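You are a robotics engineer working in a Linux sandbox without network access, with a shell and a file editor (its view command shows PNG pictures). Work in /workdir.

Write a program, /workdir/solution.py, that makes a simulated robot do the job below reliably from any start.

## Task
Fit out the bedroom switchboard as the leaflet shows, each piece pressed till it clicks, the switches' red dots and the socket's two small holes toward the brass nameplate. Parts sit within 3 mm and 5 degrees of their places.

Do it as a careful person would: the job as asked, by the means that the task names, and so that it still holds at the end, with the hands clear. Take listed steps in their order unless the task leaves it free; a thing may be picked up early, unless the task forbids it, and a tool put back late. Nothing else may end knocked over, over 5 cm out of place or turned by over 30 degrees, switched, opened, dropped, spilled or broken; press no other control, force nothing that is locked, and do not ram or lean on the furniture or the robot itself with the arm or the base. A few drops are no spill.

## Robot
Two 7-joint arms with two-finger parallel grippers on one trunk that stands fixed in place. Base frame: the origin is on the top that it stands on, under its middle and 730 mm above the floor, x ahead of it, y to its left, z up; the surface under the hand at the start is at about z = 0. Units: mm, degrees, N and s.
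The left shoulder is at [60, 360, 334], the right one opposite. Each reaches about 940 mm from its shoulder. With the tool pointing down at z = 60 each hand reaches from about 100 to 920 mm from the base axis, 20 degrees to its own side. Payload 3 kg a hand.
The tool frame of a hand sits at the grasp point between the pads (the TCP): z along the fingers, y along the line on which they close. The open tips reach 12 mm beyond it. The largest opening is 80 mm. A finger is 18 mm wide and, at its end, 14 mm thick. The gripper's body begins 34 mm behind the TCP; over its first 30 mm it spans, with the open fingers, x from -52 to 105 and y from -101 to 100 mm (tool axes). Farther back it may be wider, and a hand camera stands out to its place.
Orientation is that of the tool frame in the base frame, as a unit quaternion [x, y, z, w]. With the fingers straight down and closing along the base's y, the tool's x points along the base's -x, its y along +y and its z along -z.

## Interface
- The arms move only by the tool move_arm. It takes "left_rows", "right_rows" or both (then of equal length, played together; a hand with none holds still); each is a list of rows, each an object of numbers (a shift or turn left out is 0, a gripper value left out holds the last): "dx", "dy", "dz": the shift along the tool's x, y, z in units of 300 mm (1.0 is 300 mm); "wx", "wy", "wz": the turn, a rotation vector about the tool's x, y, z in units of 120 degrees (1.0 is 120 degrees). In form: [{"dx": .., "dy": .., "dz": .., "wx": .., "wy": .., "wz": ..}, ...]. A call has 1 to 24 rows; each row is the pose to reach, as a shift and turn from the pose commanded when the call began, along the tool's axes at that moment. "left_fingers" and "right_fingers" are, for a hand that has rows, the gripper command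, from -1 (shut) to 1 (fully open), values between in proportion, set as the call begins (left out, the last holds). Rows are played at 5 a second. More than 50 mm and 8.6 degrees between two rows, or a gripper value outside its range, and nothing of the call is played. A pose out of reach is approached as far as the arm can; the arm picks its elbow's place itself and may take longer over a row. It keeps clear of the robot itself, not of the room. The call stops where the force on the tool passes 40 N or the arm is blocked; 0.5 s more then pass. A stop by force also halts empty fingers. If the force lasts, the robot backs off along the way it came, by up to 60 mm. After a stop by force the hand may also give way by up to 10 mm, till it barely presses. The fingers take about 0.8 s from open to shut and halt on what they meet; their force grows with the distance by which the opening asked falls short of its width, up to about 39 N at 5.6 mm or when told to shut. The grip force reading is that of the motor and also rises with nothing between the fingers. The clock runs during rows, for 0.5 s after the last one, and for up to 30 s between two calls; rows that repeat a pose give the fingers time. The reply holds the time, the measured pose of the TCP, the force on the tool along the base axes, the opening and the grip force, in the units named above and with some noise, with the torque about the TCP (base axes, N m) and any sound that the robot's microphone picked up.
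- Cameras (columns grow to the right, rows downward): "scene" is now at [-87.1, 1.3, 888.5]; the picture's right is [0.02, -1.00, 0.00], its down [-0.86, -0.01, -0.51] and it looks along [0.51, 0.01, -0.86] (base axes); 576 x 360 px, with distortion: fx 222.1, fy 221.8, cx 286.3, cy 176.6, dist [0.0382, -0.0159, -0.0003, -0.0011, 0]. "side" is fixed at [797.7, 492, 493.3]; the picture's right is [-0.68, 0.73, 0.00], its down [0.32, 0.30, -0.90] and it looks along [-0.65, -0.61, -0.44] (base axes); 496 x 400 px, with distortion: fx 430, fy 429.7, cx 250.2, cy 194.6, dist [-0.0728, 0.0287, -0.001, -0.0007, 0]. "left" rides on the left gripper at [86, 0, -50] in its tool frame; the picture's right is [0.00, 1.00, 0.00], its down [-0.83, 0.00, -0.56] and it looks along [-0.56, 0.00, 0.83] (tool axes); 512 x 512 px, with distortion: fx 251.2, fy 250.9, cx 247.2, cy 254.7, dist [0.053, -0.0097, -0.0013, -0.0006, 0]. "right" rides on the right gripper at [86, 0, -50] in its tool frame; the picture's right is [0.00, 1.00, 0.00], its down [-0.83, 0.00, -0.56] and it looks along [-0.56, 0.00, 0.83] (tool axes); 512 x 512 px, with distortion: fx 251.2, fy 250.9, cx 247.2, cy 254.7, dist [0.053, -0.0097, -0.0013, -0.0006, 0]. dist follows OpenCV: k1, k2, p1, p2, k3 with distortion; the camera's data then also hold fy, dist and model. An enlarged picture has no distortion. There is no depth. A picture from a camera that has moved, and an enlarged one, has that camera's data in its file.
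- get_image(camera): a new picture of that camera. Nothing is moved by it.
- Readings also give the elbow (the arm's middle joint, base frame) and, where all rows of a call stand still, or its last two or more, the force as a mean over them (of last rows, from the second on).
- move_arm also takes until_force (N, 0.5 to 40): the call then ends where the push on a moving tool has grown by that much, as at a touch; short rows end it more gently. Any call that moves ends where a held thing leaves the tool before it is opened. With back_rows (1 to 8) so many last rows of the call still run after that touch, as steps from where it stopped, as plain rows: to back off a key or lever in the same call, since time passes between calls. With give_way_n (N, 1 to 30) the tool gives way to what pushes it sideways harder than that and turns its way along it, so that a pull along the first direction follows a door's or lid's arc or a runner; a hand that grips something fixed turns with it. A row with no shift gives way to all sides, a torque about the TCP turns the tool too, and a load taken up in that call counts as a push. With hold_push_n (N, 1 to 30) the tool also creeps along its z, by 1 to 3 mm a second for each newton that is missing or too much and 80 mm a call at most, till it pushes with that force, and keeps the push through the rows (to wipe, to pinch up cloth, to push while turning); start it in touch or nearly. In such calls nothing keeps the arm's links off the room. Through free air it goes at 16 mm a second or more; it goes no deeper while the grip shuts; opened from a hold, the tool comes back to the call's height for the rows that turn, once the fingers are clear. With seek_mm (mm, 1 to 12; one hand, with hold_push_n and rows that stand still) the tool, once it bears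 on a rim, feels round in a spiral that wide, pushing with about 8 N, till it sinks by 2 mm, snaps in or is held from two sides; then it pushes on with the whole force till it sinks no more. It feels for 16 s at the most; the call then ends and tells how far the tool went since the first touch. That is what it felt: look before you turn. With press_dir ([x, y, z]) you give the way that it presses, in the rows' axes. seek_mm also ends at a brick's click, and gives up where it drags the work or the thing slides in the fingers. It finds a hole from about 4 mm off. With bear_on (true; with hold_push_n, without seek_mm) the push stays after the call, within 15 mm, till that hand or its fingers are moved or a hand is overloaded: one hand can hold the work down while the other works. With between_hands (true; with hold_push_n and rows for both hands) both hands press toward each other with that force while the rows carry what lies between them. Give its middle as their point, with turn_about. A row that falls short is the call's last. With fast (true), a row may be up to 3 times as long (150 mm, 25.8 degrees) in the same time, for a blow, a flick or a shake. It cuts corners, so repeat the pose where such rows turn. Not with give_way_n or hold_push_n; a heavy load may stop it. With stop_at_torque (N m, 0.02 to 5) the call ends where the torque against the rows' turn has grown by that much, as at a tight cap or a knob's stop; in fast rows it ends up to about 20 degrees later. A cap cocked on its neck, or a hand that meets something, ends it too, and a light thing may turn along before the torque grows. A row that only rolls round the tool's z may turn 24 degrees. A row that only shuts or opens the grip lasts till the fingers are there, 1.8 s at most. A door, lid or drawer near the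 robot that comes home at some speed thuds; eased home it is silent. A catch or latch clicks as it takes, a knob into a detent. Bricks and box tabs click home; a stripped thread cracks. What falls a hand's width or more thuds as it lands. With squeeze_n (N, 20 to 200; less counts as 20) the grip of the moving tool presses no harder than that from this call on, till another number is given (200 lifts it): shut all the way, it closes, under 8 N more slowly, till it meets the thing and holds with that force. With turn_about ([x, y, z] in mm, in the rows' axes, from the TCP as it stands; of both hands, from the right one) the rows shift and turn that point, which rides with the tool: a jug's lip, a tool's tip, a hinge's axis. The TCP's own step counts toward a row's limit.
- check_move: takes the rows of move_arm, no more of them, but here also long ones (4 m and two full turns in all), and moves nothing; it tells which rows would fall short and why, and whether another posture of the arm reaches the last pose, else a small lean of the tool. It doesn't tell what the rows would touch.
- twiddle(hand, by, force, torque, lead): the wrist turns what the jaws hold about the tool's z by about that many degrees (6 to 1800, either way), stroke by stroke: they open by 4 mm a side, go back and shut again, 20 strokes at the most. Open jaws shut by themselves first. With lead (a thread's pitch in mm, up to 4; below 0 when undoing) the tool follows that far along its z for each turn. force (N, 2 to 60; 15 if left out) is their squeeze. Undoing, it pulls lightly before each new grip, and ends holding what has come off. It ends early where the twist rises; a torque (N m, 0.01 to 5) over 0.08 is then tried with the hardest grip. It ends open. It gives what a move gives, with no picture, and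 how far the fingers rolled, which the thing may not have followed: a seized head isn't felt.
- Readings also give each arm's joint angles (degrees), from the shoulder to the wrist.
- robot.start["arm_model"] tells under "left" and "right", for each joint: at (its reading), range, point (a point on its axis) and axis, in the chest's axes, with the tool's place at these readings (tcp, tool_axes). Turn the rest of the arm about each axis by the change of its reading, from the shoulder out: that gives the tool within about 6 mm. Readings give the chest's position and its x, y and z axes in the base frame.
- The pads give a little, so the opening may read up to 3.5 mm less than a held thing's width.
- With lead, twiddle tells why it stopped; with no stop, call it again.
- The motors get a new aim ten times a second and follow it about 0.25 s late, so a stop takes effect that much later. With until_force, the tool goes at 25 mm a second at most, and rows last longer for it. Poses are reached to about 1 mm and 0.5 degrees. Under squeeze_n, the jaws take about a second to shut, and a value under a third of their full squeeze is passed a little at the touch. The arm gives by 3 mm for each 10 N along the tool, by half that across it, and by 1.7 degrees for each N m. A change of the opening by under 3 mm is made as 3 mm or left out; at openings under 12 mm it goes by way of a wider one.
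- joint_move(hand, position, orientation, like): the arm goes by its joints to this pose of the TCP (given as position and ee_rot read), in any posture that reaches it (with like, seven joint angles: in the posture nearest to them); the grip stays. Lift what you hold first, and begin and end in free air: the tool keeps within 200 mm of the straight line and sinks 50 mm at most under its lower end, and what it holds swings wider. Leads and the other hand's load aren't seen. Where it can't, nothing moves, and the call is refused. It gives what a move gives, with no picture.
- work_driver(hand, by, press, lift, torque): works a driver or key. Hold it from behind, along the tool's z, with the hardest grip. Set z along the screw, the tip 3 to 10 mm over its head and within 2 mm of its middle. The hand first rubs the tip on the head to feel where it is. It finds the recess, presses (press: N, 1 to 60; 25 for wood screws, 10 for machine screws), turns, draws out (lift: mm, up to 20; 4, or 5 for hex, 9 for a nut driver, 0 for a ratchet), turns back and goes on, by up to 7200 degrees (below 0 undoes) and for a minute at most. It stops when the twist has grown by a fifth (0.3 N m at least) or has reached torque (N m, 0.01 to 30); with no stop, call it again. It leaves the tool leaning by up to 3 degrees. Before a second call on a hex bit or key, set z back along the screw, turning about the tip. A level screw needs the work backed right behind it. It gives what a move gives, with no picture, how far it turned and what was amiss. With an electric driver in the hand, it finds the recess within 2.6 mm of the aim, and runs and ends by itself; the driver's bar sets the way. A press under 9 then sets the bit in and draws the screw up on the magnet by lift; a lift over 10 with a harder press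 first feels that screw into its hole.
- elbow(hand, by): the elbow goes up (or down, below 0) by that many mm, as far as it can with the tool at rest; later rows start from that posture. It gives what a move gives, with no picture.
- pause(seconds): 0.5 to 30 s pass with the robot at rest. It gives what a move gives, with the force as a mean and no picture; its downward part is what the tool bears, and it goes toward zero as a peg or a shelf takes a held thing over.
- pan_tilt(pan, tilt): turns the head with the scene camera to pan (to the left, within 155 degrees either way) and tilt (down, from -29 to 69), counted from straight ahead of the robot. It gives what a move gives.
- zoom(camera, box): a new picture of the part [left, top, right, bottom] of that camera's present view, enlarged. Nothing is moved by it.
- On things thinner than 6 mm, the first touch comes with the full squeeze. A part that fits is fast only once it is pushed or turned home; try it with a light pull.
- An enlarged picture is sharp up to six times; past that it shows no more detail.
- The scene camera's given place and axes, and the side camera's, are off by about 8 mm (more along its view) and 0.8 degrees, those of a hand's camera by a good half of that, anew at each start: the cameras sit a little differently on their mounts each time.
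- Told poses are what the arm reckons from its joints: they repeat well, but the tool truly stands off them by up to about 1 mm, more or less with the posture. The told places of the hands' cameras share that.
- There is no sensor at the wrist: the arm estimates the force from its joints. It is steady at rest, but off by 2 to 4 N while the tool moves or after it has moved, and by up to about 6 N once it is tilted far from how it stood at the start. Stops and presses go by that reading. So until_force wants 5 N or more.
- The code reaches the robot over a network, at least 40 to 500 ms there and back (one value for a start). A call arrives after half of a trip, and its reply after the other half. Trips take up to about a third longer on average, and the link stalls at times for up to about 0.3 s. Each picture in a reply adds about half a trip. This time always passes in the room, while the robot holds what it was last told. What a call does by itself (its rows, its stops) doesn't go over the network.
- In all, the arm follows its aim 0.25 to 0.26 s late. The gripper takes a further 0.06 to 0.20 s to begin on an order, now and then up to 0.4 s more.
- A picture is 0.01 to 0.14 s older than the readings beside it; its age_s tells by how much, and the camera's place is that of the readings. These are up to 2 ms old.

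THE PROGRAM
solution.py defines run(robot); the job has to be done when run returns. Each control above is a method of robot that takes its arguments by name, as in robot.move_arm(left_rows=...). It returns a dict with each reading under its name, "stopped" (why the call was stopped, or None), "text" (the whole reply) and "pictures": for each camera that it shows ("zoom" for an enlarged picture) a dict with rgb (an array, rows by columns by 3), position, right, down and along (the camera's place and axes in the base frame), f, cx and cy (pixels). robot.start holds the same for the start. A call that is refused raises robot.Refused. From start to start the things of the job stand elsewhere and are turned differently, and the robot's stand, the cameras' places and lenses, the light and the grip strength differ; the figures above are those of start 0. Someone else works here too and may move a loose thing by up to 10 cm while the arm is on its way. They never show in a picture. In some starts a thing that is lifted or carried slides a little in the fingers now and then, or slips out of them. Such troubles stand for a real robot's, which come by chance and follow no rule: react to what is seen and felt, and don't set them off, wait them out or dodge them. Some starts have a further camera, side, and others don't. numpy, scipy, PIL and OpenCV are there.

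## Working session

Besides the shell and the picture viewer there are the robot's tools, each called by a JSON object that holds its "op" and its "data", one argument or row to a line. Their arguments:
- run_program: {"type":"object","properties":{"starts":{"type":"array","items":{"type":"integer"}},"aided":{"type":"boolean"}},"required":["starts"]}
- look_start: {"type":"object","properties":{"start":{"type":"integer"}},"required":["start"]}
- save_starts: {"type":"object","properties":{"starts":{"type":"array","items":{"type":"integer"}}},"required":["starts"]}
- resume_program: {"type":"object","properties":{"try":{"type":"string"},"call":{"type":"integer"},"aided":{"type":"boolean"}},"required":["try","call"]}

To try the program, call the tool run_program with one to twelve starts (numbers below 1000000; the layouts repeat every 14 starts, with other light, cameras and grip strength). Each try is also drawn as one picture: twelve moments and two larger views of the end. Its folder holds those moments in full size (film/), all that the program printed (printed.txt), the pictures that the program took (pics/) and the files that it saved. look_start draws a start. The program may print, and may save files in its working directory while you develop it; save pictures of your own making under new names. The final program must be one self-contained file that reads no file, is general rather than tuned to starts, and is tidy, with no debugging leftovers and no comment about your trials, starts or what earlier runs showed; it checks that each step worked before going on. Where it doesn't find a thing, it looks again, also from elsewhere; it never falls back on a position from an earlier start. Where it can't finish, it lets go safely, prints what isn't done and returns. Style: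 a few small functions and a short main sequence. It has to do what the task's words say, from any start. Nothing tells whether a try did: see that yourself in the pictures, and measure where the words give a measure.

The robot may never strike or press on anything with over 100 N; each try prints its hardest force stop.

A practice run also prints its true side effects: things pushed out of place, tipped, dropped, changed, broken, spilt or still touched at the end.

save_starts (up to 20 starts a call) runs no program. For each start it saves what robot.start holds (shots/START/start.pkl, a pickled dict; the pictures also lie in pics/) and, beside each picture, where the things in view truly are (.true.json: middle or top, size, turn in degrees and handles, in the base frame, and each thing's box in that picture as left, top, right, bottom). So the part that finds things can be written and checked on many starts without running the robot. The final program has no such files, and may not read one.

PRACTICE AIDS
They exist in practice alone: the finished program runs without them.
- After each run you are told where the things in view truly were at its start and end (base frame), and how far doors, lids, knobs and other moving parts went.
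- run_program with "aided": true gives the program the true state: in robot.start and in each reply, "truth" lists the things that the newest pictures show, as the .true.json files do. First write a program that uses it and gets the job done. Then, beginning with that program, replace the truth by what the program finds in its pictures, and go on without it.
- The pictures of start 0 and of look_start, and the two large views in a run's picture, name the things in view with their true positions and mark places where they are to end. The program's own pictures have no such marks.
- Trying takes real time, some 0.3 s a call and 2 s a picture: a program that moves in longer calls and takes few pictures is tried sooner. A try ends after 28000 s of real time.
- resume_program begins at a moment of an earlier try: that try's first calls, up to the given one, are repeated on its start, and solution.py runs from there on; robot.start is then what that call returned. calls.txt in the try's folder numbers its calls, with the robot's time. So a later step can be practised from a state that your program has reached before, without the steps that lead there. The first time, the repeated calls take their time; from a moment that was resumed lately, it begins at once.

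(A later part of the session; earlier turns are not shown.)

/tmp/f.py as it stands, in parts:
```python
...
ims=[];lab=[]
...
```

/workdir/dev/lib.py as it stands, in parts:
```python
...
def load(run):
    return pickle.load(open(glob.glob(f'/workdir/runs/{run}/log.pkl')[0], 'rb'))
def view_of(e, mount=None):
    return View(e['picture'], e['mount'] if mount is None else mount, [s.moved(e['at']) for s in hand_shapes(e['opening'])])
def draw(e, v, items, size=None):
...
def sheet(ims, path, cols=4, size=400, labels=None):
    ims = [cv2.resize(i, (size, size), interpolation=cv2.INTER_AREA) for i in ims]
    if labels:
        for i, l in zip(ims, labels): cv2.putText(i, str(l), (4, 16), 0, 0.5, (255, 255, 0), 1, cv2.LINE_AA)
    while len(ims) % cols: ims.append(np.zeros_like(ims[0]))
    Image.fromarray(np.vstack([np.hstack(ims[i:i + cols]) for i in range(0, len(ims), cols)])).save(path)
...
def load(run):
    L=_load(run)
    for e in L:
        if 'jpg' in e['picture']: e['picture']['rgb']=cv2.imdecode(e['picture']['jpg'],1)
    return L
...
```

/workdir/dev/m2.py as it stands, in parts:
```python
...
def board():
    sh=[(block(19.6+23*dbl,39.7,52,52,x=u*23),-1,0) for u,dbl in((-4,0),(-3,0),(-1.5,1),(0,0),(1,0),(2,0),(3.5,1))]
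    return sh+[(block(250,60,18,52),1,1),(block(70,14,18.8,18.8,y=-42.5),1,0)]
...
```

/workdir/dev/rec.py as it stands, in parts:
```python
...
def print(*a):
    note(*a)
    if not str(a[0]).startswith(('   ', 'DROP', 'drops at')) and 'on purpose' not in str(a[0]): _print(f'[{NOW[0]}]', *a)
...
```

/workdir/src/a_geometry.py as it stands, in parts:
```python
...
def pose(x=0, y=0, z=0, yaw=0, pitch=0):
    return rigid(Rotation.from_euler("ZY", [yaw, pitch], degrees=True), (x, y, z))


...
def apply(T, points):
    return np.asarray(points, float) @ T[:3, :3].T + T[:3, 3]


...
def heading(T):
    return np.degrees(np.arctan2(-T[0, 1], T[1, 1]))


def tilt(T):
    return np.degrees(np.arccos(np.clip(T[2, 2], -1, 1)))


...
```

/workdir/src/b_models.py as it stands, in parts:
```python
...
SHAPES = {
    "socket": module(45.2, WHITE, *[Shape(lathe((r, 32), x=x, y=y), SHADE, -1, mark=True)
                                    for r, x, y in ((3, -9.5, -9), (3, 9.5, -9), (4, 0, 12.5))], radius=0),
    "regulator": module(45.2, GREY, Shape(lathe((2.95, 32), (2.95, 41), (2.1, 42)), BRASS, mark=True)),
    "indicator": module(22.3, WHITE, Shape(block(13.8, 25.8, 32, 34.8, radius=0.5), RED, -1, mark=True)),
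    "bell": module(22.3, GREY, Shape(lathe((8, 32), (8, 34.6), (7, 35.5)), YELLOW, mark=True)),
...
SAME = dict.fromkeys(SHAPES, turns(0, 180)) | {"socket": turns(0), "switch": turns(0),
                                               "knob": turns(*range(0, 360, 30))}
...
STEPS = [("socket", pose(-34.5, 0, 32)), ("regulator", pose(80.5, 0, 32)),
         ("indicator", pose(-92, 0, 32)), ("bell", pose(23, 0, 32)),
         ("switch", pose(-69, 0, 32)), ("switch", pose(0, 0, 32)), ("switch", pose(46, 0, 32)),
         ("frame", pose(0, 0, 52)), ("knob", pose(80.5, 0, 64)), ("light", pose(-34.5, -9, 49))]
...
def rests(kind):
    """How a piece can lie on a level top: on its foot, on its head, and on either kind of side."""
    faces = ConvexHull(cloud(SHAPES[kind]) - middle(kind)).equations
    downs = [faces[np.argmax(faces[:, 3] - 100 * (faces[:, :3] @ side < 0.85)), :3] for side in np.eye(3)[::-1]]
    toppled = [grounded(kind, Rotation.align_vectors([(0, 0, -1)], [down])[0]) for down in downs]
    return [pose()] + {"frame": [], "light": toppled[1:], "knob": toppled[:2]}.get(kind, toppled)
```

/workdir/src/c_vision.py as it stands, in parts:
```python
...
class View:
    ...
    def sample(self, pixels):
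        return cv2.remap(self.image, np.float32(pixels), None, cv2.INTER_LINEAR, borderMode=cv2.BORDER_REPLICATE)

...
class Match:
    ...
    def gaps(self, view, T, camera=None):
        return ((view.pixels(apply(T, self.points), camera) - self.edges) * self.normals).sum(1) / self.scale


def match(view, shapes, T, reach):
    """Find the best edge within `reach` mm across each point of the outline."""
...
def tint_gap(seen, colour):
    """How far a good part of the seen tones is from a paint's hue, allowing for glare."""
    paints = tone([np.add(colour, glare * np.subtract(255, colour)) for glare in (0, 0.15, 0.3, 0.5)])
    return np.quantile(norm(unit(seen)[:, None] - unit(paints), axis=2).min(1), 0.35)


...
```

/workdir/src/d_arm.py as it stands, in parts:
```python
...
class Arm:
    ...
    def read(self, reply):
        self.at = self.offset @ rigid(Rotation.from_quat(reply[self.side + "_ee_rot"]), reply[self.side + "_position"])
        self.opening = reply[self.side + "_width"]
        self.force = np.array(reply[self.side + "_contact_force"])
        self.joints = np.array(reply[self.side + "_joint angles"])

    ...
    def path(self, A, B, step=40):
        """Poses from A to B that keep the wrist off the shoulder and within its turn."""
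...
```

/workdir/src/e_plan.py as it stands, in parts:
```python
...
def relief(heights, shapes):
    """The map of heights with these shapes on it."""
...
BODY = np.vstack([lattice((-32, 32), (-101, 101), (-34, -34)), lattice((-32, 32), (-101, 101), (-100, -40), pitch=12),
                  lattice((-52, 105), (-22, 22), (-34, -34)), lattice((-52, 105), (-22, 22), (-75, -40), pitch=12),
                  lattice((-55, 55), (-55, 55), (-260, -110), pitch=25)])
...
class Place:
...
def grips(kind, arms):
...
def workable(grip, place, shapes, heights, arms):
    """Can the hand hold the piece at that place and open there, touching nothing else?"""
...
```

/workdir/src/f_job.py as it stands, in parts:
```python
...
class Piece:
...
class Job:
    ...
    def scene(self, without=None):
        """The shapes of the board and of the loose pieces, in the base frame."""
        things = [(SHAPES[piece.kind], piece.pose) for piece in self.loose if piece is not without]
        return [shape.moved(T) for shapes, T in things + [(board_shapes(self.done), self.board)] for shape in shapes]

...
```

View /workdir/pics/a.png

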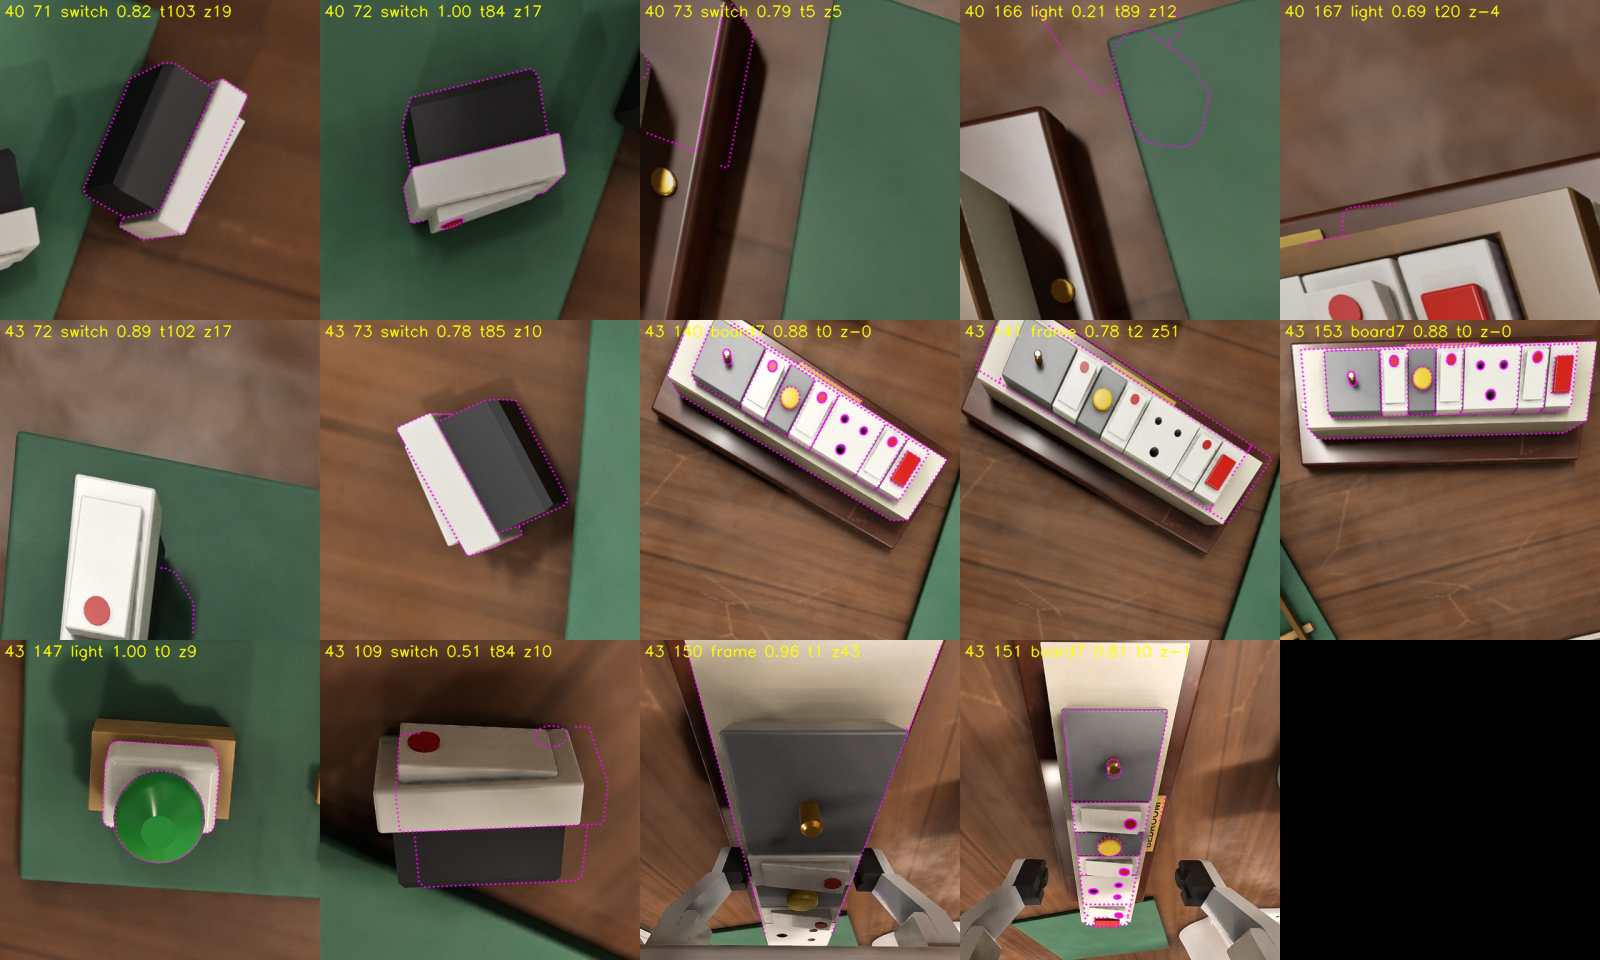

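```bash
cd /workdir && cat >> dev/lib.py <<'E'
def parts(view, shapes, T):
    m = match(view, shapes, T, 1.5)
    good = (m.weight > 0) & (abs(m.gaps(view, T)) < max(0.5, 1.2 / m.scale))
    inner = view.sample((m.edges - max(2, 1.3 * m.scale) * m.normals)[None])[0]
    return [(k, int((m.owner==k).sum()), round(good[m.owner==k].mean(),2), round(float(1.6-5*tint_gap(inner[m.owner==k], s.colour)),2)) for k,s in enumerate(shapes) if (m.owner==k).any()]
class _R: pass
def job_at(run, call):
    ERR,SN=pickle.load(open(f'/workdir/runs/{run}/state.pkl','rb')); s=next(s for s in SN if s['call']>=call)
    r=_R(); r.start=pickle.load(open('/workdir/shots/0/start.pkl','rb')); job=Job(r)
    job.done,job.board,job.ground=s['done'],s['board'],np.float32(s['ground']); job.loose=[Piece(k,T) for k,T in s['loose']]
    return job
E
cat > /tmp/q.py <<'E'
exec(open('/workdir/dev/lib.py').read())
L=load('020_start43'); e=L[109]; v=view_of(e); ims=[]
for f in e['fits']:
    print(f['sure'],parts(v,SHAPES['switch'],f['T'])); ims+= [draw(e,v,[(SHAPES['switch'],f['guess'])]),draw(e,v,[(SHAPES['switch'],f['T'])])]
job=job_at('020_start40',611); p=job.loose[0]; print(p.kind,p.pose)
h=relief(job.ground,job.scene(p)); im=cv2.applyColorMap(np.uint8((h*3).clip(0,255)),cv2.COLORMAP_JET)[200:600,50:450,::-1].copy(); ims.append(im)
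sheet(ims,'/workdir/pics/a.png',5,320)
kind,seat=STEPS[job.done]
for turn in SAME[kind]:
    pl=Place(job.board@seat@turn,0,True)
    print([(g.arm.side[0],g.width,round(np.degrees(np.arcsin((pl.pose@g.tool)[2,0]))),round(heading(pl.pose@g.tool))) for g in job.grips[kind] if g.seating is not None and abs(g.tool[2,2])<0.83 and workable(g,pl,SHAPES[kind],h,job.arms)])
print('pick',[(g.arm.side[0],g.width,round(np.degrees(np.arcsin((p.pose@g.tool)[2,0]))),g.seating) for g in job.grips[kind] if (p.pose@g.tool)[2,2]<-0.53 and abs((p.pose@g.tool)[2,1])<0.4 and workable(g,Place(p.pose),SHAPES[kind],h,job.arms)])
print([tilt(r) for r in rests('light')],[r[2,:3] for r in rests('light')])
E
python3 /tmp/q.py
```

```text
0.5112359550561798 [(0, 60, np.float64(0.43), 1.45), (1, 99, np.float64(0.55), 1.42), (3, 19, np.float64(0.53), 1.28)]
0.44663095 [(0, 61, np.float64(0.93), 1.46), (1, 99, np.float64(1.0), 1.42), (3, 19, np.float64(1.0), 0.37)]
light [[ -1.     0.    -0.07 319.71]
 [  0.07  -0.04  -1.   -14.48]
 [ -0.01  -1.     0.04  12.09]
 [  0.     0.     0.     1.  ]]
[('l', 24.2, 38, -95), ('l', 24.2, 45, -95), ('l', 36.2, 38, -5), ('l', 36.2, 45, -5), ('l', 36.2, 52, -5), ('l', 36.2, -53, 175), ('l', 36.2, -45, 175), ('l', 36.2, -38, 175), ('r', 36.2, -53, -5), ('r', 36.2, -45, -5), ('r', 36.2, -38, -5), ('r', 36.2, 38, -5), ('r', 36.2, 45, -5), ('r', 36.2, 52, -5), ('r', 24.2, 38, 85), ('r', 24.2, 45, 85), ('r', 24.2, 52, 85), ('r', 36.2, -53, 175), ('r', 36.2, -45, 175), ('r', 36.2, -38, 175), ('r', 36.2, 38, 175), ('r', 36.2, 45, 175), ('r', 36.2, 52, 175)]
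[('l', 36.2, -53, 175), ('l', 36.2, -45, 175), ('l', 36.2, -38, 175), ('l', 24.2, 38, -95), ('l', 24.2, 45, -95), ('l', 36.2, 38, -5), ('l', 36.2, 45, -5), ('l', 36.2, 52, -5), ('r', 24.2, 38, 85), ('r', 24.2, 45, 85), ('r', 24.2, 52, 85), ('r', 36.2, -53, 175), ('r', 36.2, -45, 175), ('r', 36.2, -38, 175), ('r', 36.2, 38, 175), ('r', 36.2, 45, 175), ('r', 36.2, 52, 175), ('r', 36.2, -53, -5), ('r', 36.2, -45, -5), ('r', 36.2, -38, -5), ('r', 36.2, 38, -5), ('r', 36.2, 45, -5), ('r', 36.2, 52, -5)]
pick []
[np.float64(0.0), np.float64(87.97267729426693), np.float64(101.2668853082692)] [array([0., 0., 1.]), array([ 0.  , -1.  ,  0.04]), array([-0.98,  0.  , -0.2 ])]
```

View /workdir/pics/a.png

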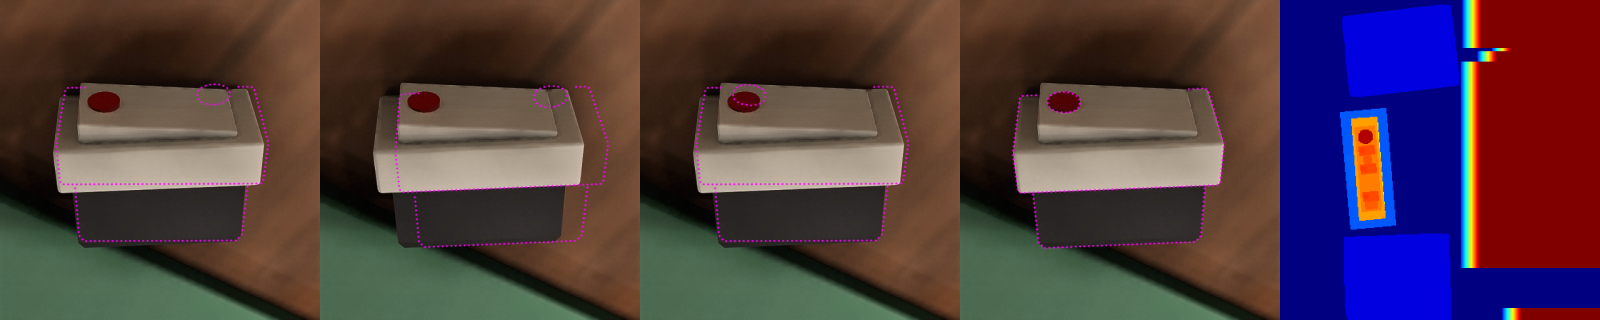

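```bash
cd /workdir && awk '/MOVE frame/{f=1} f{print} /MOVE knob/{exit}' runs/020_start40/trace.txt | cut -c1-170 | tail -22; cat > /tmp/q.py <<'E'
exec(open('/workdir/dev/lib.py').read())
import os,re
rows=[]
for r in sorted(glob.glob('/workdir/runs/01[78]_*')+glob.glob('/workdir/runs/020_*')):
    ERR,SN=pickle.load(open(r+'/state.pkl','rb')); T=open(r+'/trace.txt').read()
    bad={int(m[1]):m[2] for m in re.finditer(r"\[(\d+) t\d+\]     TEXT.*?\(row \d+: ([^;]*);",T)}
    for e in ERR:
        sg=1 if e['side']=='left' else -1; o=np.array([60,-360*sg]); W=e['at']
        b=apply(W,BODY); d=norm(b[:,:2]-o,axis=1).min(); fl=W[:3,3]-207*W[:3,2]
        if d<190 or 'other' in bad.get(e['call'],''): rows.append((round(d),round(norm(fl[:2]-o)),os.path.basename(r)[2:],e['call'],e['side'][0],W[:3,3].round(),round(heading(W)),round(np.degrees(np.arcsin(W[2,0]))),bad.get(e['call'],'')))
rows.sort(key=lambda x:x[0]); seen=set()
for x in rows:
    k=(x[2],x[0]//10,x[-1])
    if k not in seen and (x[0]<170 or x[-1]): seen.add(k); print(*x)
E
python3 /tmp/q.py | head -70
```

```text
[441 t952]     CHECK left hand would fall short: row 10, 11, 12, 13, 14, 15, 16, 17, 18 (row 10: the arm would meet the robot's body; short by 25.0 mm and 97.0 degrees; a
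[442 t952]     CHECK left hand would fall short: row 19, 20, 21, 22, 23, 24 (row 19: the arm would meet the robot's body; short by 17.0 mm and 102.0 degrees; another post
[442 t952] MOVE frame [ 306.6 -229.1   15. ] left w60 yaw -7 lean -0 -> seat -95 lean 0 tilt 0>0 0s [-35 -19] [-6 -3]
[446 t960]   v143 pick/look frame sure 0.95 moved [-1.6  0.5  1.   0.   0.1  0.6] at [ 305.  -228.6   16.1] 173.8
[448 t964]   v144 pick/look frame sure 0.93 moved [ 0.2 -0.2  0.1  0.   0.   0. ] at [ 305.2 -228.8   16.1] 173.8
[451 t968]   v145 pick/look frame sure 0.93 moved [-0.2 -0.   0.   0.1 -0.  -0.1] at [ 304.9 -229.4   16. ] 173.9
[453 t973]   v146 line_up/look frame sure 0.89 moved [ 0.   0.   0.3 -0.   0.1  0.1] at [221.   19.3  89.6] 84.3
[453 t973]   v146 line_up/look board7 sure 0.80 moved [0.8 1.  0.2 0.  0.  0.6] at [219.5  19.3   0.3] -94.8
[456 t978]   v147 line_up/look frame sure 0.86 moved [-0.2 -0.1 -0.1 -0.  -0.1 -0. ] at [219.6  18.6  68.3] 84.8
[456 t978]   v147 line_up/look board7 sure 0.87 moved [-0.5 -0.1 -0.1  0.   0.1 -0. ] at [219.6  18.7   0.3] -94.9
[458 t981]    entry [ 0.   0.1 13.6 -0.1  0.   0.1]
[459 t983]    in [ 0.6 -0.2  2.8 -0.1  0.   0.1]
[460 t984]    press 1.2 [ 0.4  0.3 -0.4] False
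[461 t986]    press 0.5 [-1.1  0.9  9.3] False
[462 t987]     stopped:  | heard: snap [222.1, 46.6, 64.8] [-3.1, 5.4, 14.0] 59.2
[462 t987]    press -0.7 [-3.1  5.4 14. ] True
[463 t989]     stopped: row 1 (left hand): the force on the tool passed its limit at 40 N (the readings are from after the stop) | heard: None [221.7, 47.1, 64.6] [1.1, 0
[466 t993]   v148 press/look board7 sure 0.89 moved [ 1.9  0.6  0.4 -0.  -0.1 -0. ] at [219.2  20.8   0.7] -94.9
[466 t993]   v148 press/look frame sure 0.86 moved [ 0.  -0.1 -0.5 -0.   0.3  0.1] at [219.3  20.7  52.2] 85.2
[466 t993]   v148 press/look frame sure 0.87 moved [ 0.1 -0.1 -0.7 -0.   0.2  0.1] at [219.3  20.7  52. ] 85.2
[466 t993]    seated [-0.1 -0.1 -0.7  0.2  0.   0.1] 0.8729508196721312
[466 t993] MOVE knob [ 235.7 -316.4    7.1] left w29.7 yaw -147 lean -8 -> seat 115 lean -8 tilt 0>0 0s [49 12] [-6 -3]
90 183 8_start30 89 r [234. 264. 182.] 90 3 the arm would meet the other arm
102 184 8_start30 84 r [283. 221. 136.] 90 14 
117 202 8_start35 273 r [212. 176. 135.] 90 13 
118 223 8_start34 465 r [147. 155. 214.] -170 0 the arm would meet the other arm
122 256 7_start19 231 r [199. 270. 111.] -176 -30 
123 217 7_start21 235 r [207. 275. 103.] -180 -15 
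123 214 7_start26 194 r [204. 230. 103.] 178 -7 
123 230 8_start34 428 r [143. 147. 220.] -171 0 the arm would meet the other arm
124 226 7_start15 48 r [286. 361. 108.] 95 0 
124 212 7_start18 129 r [211. 244.  38.] -180 -7 
124 226 0_start43 53 r [285. 362.  49.] 95 0 
125 259 7_start16 122 r [208. 304. 102.] 178 -30 
125 258 8_start30 420 r [209. 306. 101.] 178 -30 
125 257 8_start34 799 l [ 230. -211.  108.] 130 -37 
126 233 7_start22 127 r [204. 236.  45.] 179 -15 
126 222 7_start23 231 r [210. 276. 110.] -180 -15 
126 230 7_start25 122 r [200. 238.  45.] 176 -15 
126 227 8_start29 48 r [288. 362. 107.] 95 0 
126 228 8_start29 55 r [287. 361. 135.] 95 0 the arm would meet the other arm
126 227 8_start38 129 r [234. 186.  59.] -112 -32 
126 227 0_start41 50 r [286. 372. 106.] 94 0 
128 232 8_start39 127 r [201. 238.  46.] 176 -15 
128 261 0_start40 120 r [210. 302. 102.] 179 -30 
130 242 7_start15 187 r [217. 234.  98.] -175 -15 
130 236 7_start16 49 r [295. 351. 106.] -1 0 
130 234 7_start26 57 r [294. 348. 108.] -2 0 
130 235 8_start30 57 r [295. 352.  50.] -2 0 
130 212 8_start35 266 r [207. 206. 102.] 90 0 
130 226 8_start36 72 r [287. 282. 135.] -1 -6 
130 233 8_start39 125 r [202. 238. 102.] 175 -15 
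130 235 0_start40 49 r [295. 349. 107.] -2 0 
131 215 7_start21 123 r [210. 206. 100.] 90 0 
131 265 7_start22 238 r [215. 307. 108.] 178 -30 
131 202 7_start24 338 l [ 260. -341.   88.] -150 0 
131 207 8_start33 169 r [192. 201. 102.] 94 0 
131 196 0_start41 438 l [ 251. -319.   87.] -150 0 
131 214 0_start42 132 r [210. 205. 101.] 89 0 
132 229 7_start20 78 l [ 230. -209.  125.] 10 0 
132 217 7_start23 120 r [210. 205. 101.] 90 0 
133 228 8_start34 89 l [ 230. -207.   68.] 9 0 
134 211 7_start19 126 r [196. 200. 102.] 94 0 
134 242 7_start25 47 r [288. 280. 107.] -5 0 
136 245 8_start32 64 r [293. 294. 108.] 0 0 
138 245 7_start18 54 r [296. 295. 108.] -1 0 
138 232 8_start28 202 l [ 205. -178.  212.] 179 0 the arm would meet the other arm
140 215 7_start20 130 l [ 221. -156.  127.] -80 22 
140 237 8_start28 236 l [ 187. -161.  229.] -176 0 the arm would meet the other arm
143 239 8_start32 206 l [ 199. -151.  126.] 179 7 
143 241 8_start33 54 r [280. 257. 107.] 4 -2 
143 244 0_start40 559 l [ 304. -302.   37.] -65 -22 
144 249 0_start41 80 r [293. 274.  43.] 94 0 
145 248 7_start17 48 r [288. 263. 108.] 1 0 
145 246 7_start23 79 l [ 198. -156.  123.] -4 0 
145 221 7_start24 229 r [207. 194. 103.] 98 0 
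145 249 8_start31 55 r [289. 264.  43.] 1 0 
146 243 7_start19 55 r [281. 255.  49.] 4 0 
147 234 7_start25 168 r [194. 169.  50.] -94 0 
148 253 7_start16 80 r [290. 252.  43.] 88 0 
148 254 8_start30 77 r [290. 252. 107.] 87 0 
148 255 0_start43 423 l [ 288. -245.   28.] 11 0 
148 255 0_start43 426 l [ 288. -246.   87.] 11 0 the arm would meet the other arm
150 257 7_start15 271 l [ 290. -245.   37.] 11 0 
150 255 7_start16 75 r [291. 252. 106.] 88 0 
150 235 7_start25 166 r [196. 168. 109.] -95 0 
150 254 0_start43 80 r [294. 263.  49.] 95 0 
151 258 7_start19 83 l [ 208. -169.  125.] -179 -7 
151 218 8_start30 603 l [ 275. -322.   23.] -150 0 
151 260 8_start36 155 r [288. 245. 118.] -139 -3 
152 247 7_start20 228 l [ 224. -175.  124.] 101 0 
152 258 7_start26 82 r [291. 248. 106.] 88 0 
```

```bash
cd /workdir; cat src/a_geometry.py src/b_models.py
```

```text
"""Fit out the bedroom switchboard as its leaflet shows.

Every thing is a set of convex shapes whose outline is fitted to the edges in the
hand cameras' pictures. A piece goes straight to its seat where one hand reaches
both, else by way of a free spot on the table. Lengths are in mm, angles in degrees.
"""
from contextlib import suppress
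from copy import copy
from dataclasses import dataclass
from functools import cache
from heapq import heappop, heappush
from itertools import count, product

import cv2
import numpy as np
from numpy.linalg import inv, norm
from scipy.optimize import least_squares
from scipy.spatial import ConvexHull
from scipy.spatial.transform import Rotation


class Setback(Exception):
    """A step did not work out; it may be tried again after a new look."""


# ---------------------------------------------------------------- poses (4 x 4)

def unit(vectors):
    return vectors / (norm(vectors, axis=-1, keepdims=True) + 1e-9)


def rigid(rotation, position):
    T = np.eye(4)
    T[:3, :3], T[:3, 3] = rotation.as_matrix(), position
    return T


def pose(x=0, y=0, z=0, yaw=0, pitch=0):
    return rigid(Rotation.from_euler("ZY", [yaw, pitch], degrees=True), (x, y, z))


def turns(*yaws):
    return [pose(yaw=yaw) for yaw in yaws]


def hand_pose(x, y, z, yaw, lean=0):
    """Fingers down; a lean points them toward the side that the camera is on."""
    return pose(x, y, z, yaw, 180 + lean)


def twist(v):
    return rigid(Rotation.from_rotvec(v[3:6], degrees=True), v[:3])


def untwist(T):
    return np.r_[T[:3, 3], Rotation.from_matrix(T[:3, :3]).as_rotvec(degrees=True)]


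def apply(T, points):
    return np.asarray(points, float) @ T[:3, :3].T + T[:3, 3]


def raised(T, dz):
    return pose(z=dz) @ T


def heading(T):
    return np.degrees(np.arctan2(-T[0, 1], T[1, 1]))


def tilt(T):
    return np.degrees(np.arccos(np.clip(T[2, 2], -1, 1)))


def near(A, B, mm, degrees):
    gap = untwist(inv(A) @ B)
    return norm(gap[:3]) <= mm and norm(gap[3:]) <= degrees


# ---------------------------------------------------------------- the things

WHITE, GREY, BLACK = (225, 225, 225), (120, 120, 138), (22, 23, 26)
RED, YELLOW, BRASS = (210, 32, 32), (222, 188, 45), (175, 135, 45)
CREAM, SHADE, COAL = (226, 223, 203), (108, 106, 94), (48, 48, 56)
BROWN, MAHOGANY, GREEN = (118, 80, 46), (66, 32, 30), (30, 135, 50)
MAT, WOOD = (68, 122, 98), (128, 85, 58)


@dataclass(eq=False)
class Shape:
    """A convex solid or a flat patch."""
    points: np.ndarray
    colour: tuple
    shade: int = 0          # +1: brighter than what lies round it, -1: darker
    weight: float = 1.0     # how far its outline is trusted
    mark: bool = False      # tells its thing from others, so it has to be seen

    def __post_init__(self):
        flat = np.linalg.matrix_rank(self.points - self.points[0], 1e-3) < 3
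        self.planes = None if flat else np.unique(ConvexHull(self.points).equations.round(4), axis=0)

    def moved(self, T):
        shape = copy(self)
        shape.points, shape.mark = apply(T, self.points), False
        shape.planes = None if self.planes is None else self.planes @ inv(T)
        return shape


def block(width, depth, low, high, x=0, y=0, radius=0):
    corners = np.array(list(product((-1, 1), repeat=3)))[:, None]
    ball = np.array([d for d in product(range(3), repeat=3) if 1 in d], float)
    ball = radius * unit(ball) if radius else np.zeros((1, 3))
    half = np.array([width, depth, high - low]) / 2 - radius
    return (corners * (half + ball)).reshape(-1, 3) + (x, y, (low + high) / 2)


def lathe(*rings, x=0, y=0):
    a = np.linspace(0, 2 * np.pi, 24, endpoint=False)
    return np.vstack([np.c_[x + r * np.cos(a), y + r * np.sin(a), 0 * a + z] for r, z in rings])


def module(width, colour, *features, radius=1):
    body = np.vstack([block(width - 3.6, 38.7, 3, 20), block(width - 5.6, 36.7, 0, 0)])
    flange = Shape(block(width, 45, 20, 32, radius=radius), colour, int(colour == WHITE), mark=True)
    return [Shape(body, BLACK, -1), flange, *features]


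def frame_bar(width, depth, x, y):
    """One of the cover frame's four bars, which shows best by its top."""
    return [Shape(block(width, depth, 0, 9, x, y), BROWN, weight=0),
            Shape(block(width, depth, 9, 9, x, y), BROWN, mark=True)]


ROCKER = np.vstack([block(18, 0, 32, 36.4, y=-16.9), block(18, 0, 32, 32.9, y=16.9)])
DOT = apply(pose(0, -11.4, 37.1, 90, 6), lathe((3.55, 0), (3.55, -0.7)))
SHAPES = {
    "socket": module(45.2, WHITE, *[Shape(lathe((r, 32), x=x, y=y), SHADE, -1, mark=True)
                                    for r, x, y in ((3, -9.5, -9), (3, 9.5, -9), (4, 0, 12.5))], radius=0),
    "regulator": module(45.2, GREY, Shape(lathe((2.95, 32), (2.95, 41), (2.1, 42)), BRASS, mark=True)),
    "indicator": module(22.3, WHITE, Shape(block(13.8, 25.8, 32, 34.8, radius=0.5), RED, -1, mark=True)),
    "bell": module(22.3, GREY, Shape(lathe((8, 32), (8, 34.6), (7, 35.5)), YELLOW, mark=True)),
    "switch": module(22.3, WHITE, Shape(ROCKER, WHITE, weight=0), Shape(DOT, RED, -1, mark=True)),
    "frame": [*frame_bar(208.4, 6.5, 0, -26.75), *frame_bar(208.4, 6.5, 0, 26.75),
              *frame_bar(20.8, 60, -114.6, 0), *frame_bar(20.8, 60, 114.6, 0)],
    "knob": [Shape(lathe((14.9, 0), (14.9, 14), (10, 17)), COAL, -1, mark=True)],
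    "light": [*[Shape(lathe((1.5, 0), (2.45, 2), (2.45, 15), x=x), BRASS, weight=0.3) for x in (-9.5, 9.5)],
              Shape(block(36.2, 24.2, 15, 37, radius=3.1), WHITE, 1, mark=True),
              Shape(lathe((7.5, 37), (13.3, 52), (13, 59.5), (5, 67)), GREEN, weight=0.5, mark=True)],
}

# The turns of a piece that are easily mistaken for one another, and those with which it fits its seat.
ALIKE = dict.fromkeys(SHAPES, turns(0)) | {"socket": turns(0, 90, 180, 270), "regulator": turns(0, 90),
                                           "switch": turns(0, 180), "knob": [pose(), pose(z=17, pitch=180)]}
SAME = dict.fromkeys(SHAPES, turns(0, 180)) | {"socket": turns(0), "switch": turns(0),
                                               "knob": turns(*range(0, 360, 30))}
STAND = {"frame": 8, "light": 3}                    # how high their holders lift them
ENTRY = {"frame": 12, "knob": 10, "light": 15}      # how deep they go in (else 20)

# The leaflet's steps: what goes where on the board (x along it, -y toward the nameplate).
STEPS = [("socket", pose(-34.5, 0, 32)), ("regulator", pose(80.5, 0, 32)),
         ("indicator", pose(-92, 0, 32)), ("bell", pose(23, 0, 32)),
         ("switch", pose(-69, 0, 32)), ("switch", pose(0, 0, 32)), ("switch", pose(46, 0, 32)),
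         ("frame", pose(0, 0, 52)), ("knob", pose(80.5, 0, 64)), ("light", pose(-34.5, -9, 49))]


@cache
def board_shapes(done):
    """The switchboard with its first few pieces in place."""
    shapes = [Shape(block(290, 110, 0, 18), MAHOGANY, weight=0),
              Shape(block(70, 14, 18.8, 18.8, y=-42.5), YELLOW, 1),
              Shape(block(250, 60, 18, 52), CREAM, 1)]
    for kind, seat in STEPS[done:7]:
        width = np.ptp(SHAPES[kind][0].points[:, 0]) + 1
        shapes.append(Shape(block(width, 39.7, 52, 52, x=seat[0, 3]), SHADE, -1))
    return shapes + [shape.moved(seat) for kind, seat in STEPS[:done] for shape in SHAPES[kind]]


def cloud(shapes, T=np.eye(4)):
    return apply(T, np.vstack([shape.points for shape in shapes]))


@cache
def middle(kind):
    """A piece's centre of mass."""
    solids = [shape.points for shape in SHAPES[kind] if shape.planes is not None]
    return np.average([(p.min(0) + p.max(0)) / 2 for p in solids], 0, [ConvexHull(p).volume for p in solids])


def grounded(kind, turn):
    """The piece so turned, touching the level z = 0, its middle over the origin."""
    T = rigid(turn, -turn.apply(middle(kind)))
    return raised(T, -cloud(SHAPES[kind], T)[:, 2].min())


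@cache
def rests(kind):
    """How a piece can lie on a level top: on its foot, on its head, and on either kind of side."""
    faces = ConvexHull(cloud(SHAPES[kind]) - middle(kind)).equations
    downs = [faces[np.argmax(faces[:, 3] - 100 * (faces[:, :3] @ side < 0.85)), :3] for side in np.eye(3)[::-1]]
    toppled = [grounded(kind, Rotation.align_vectors([(0, 0, -1)], [down])[0]) for down in downs]
    return [pose()] + {"frame": [], "light": toppled[1:], "knob": toppled[:2]}.get(kind, toppled)
```

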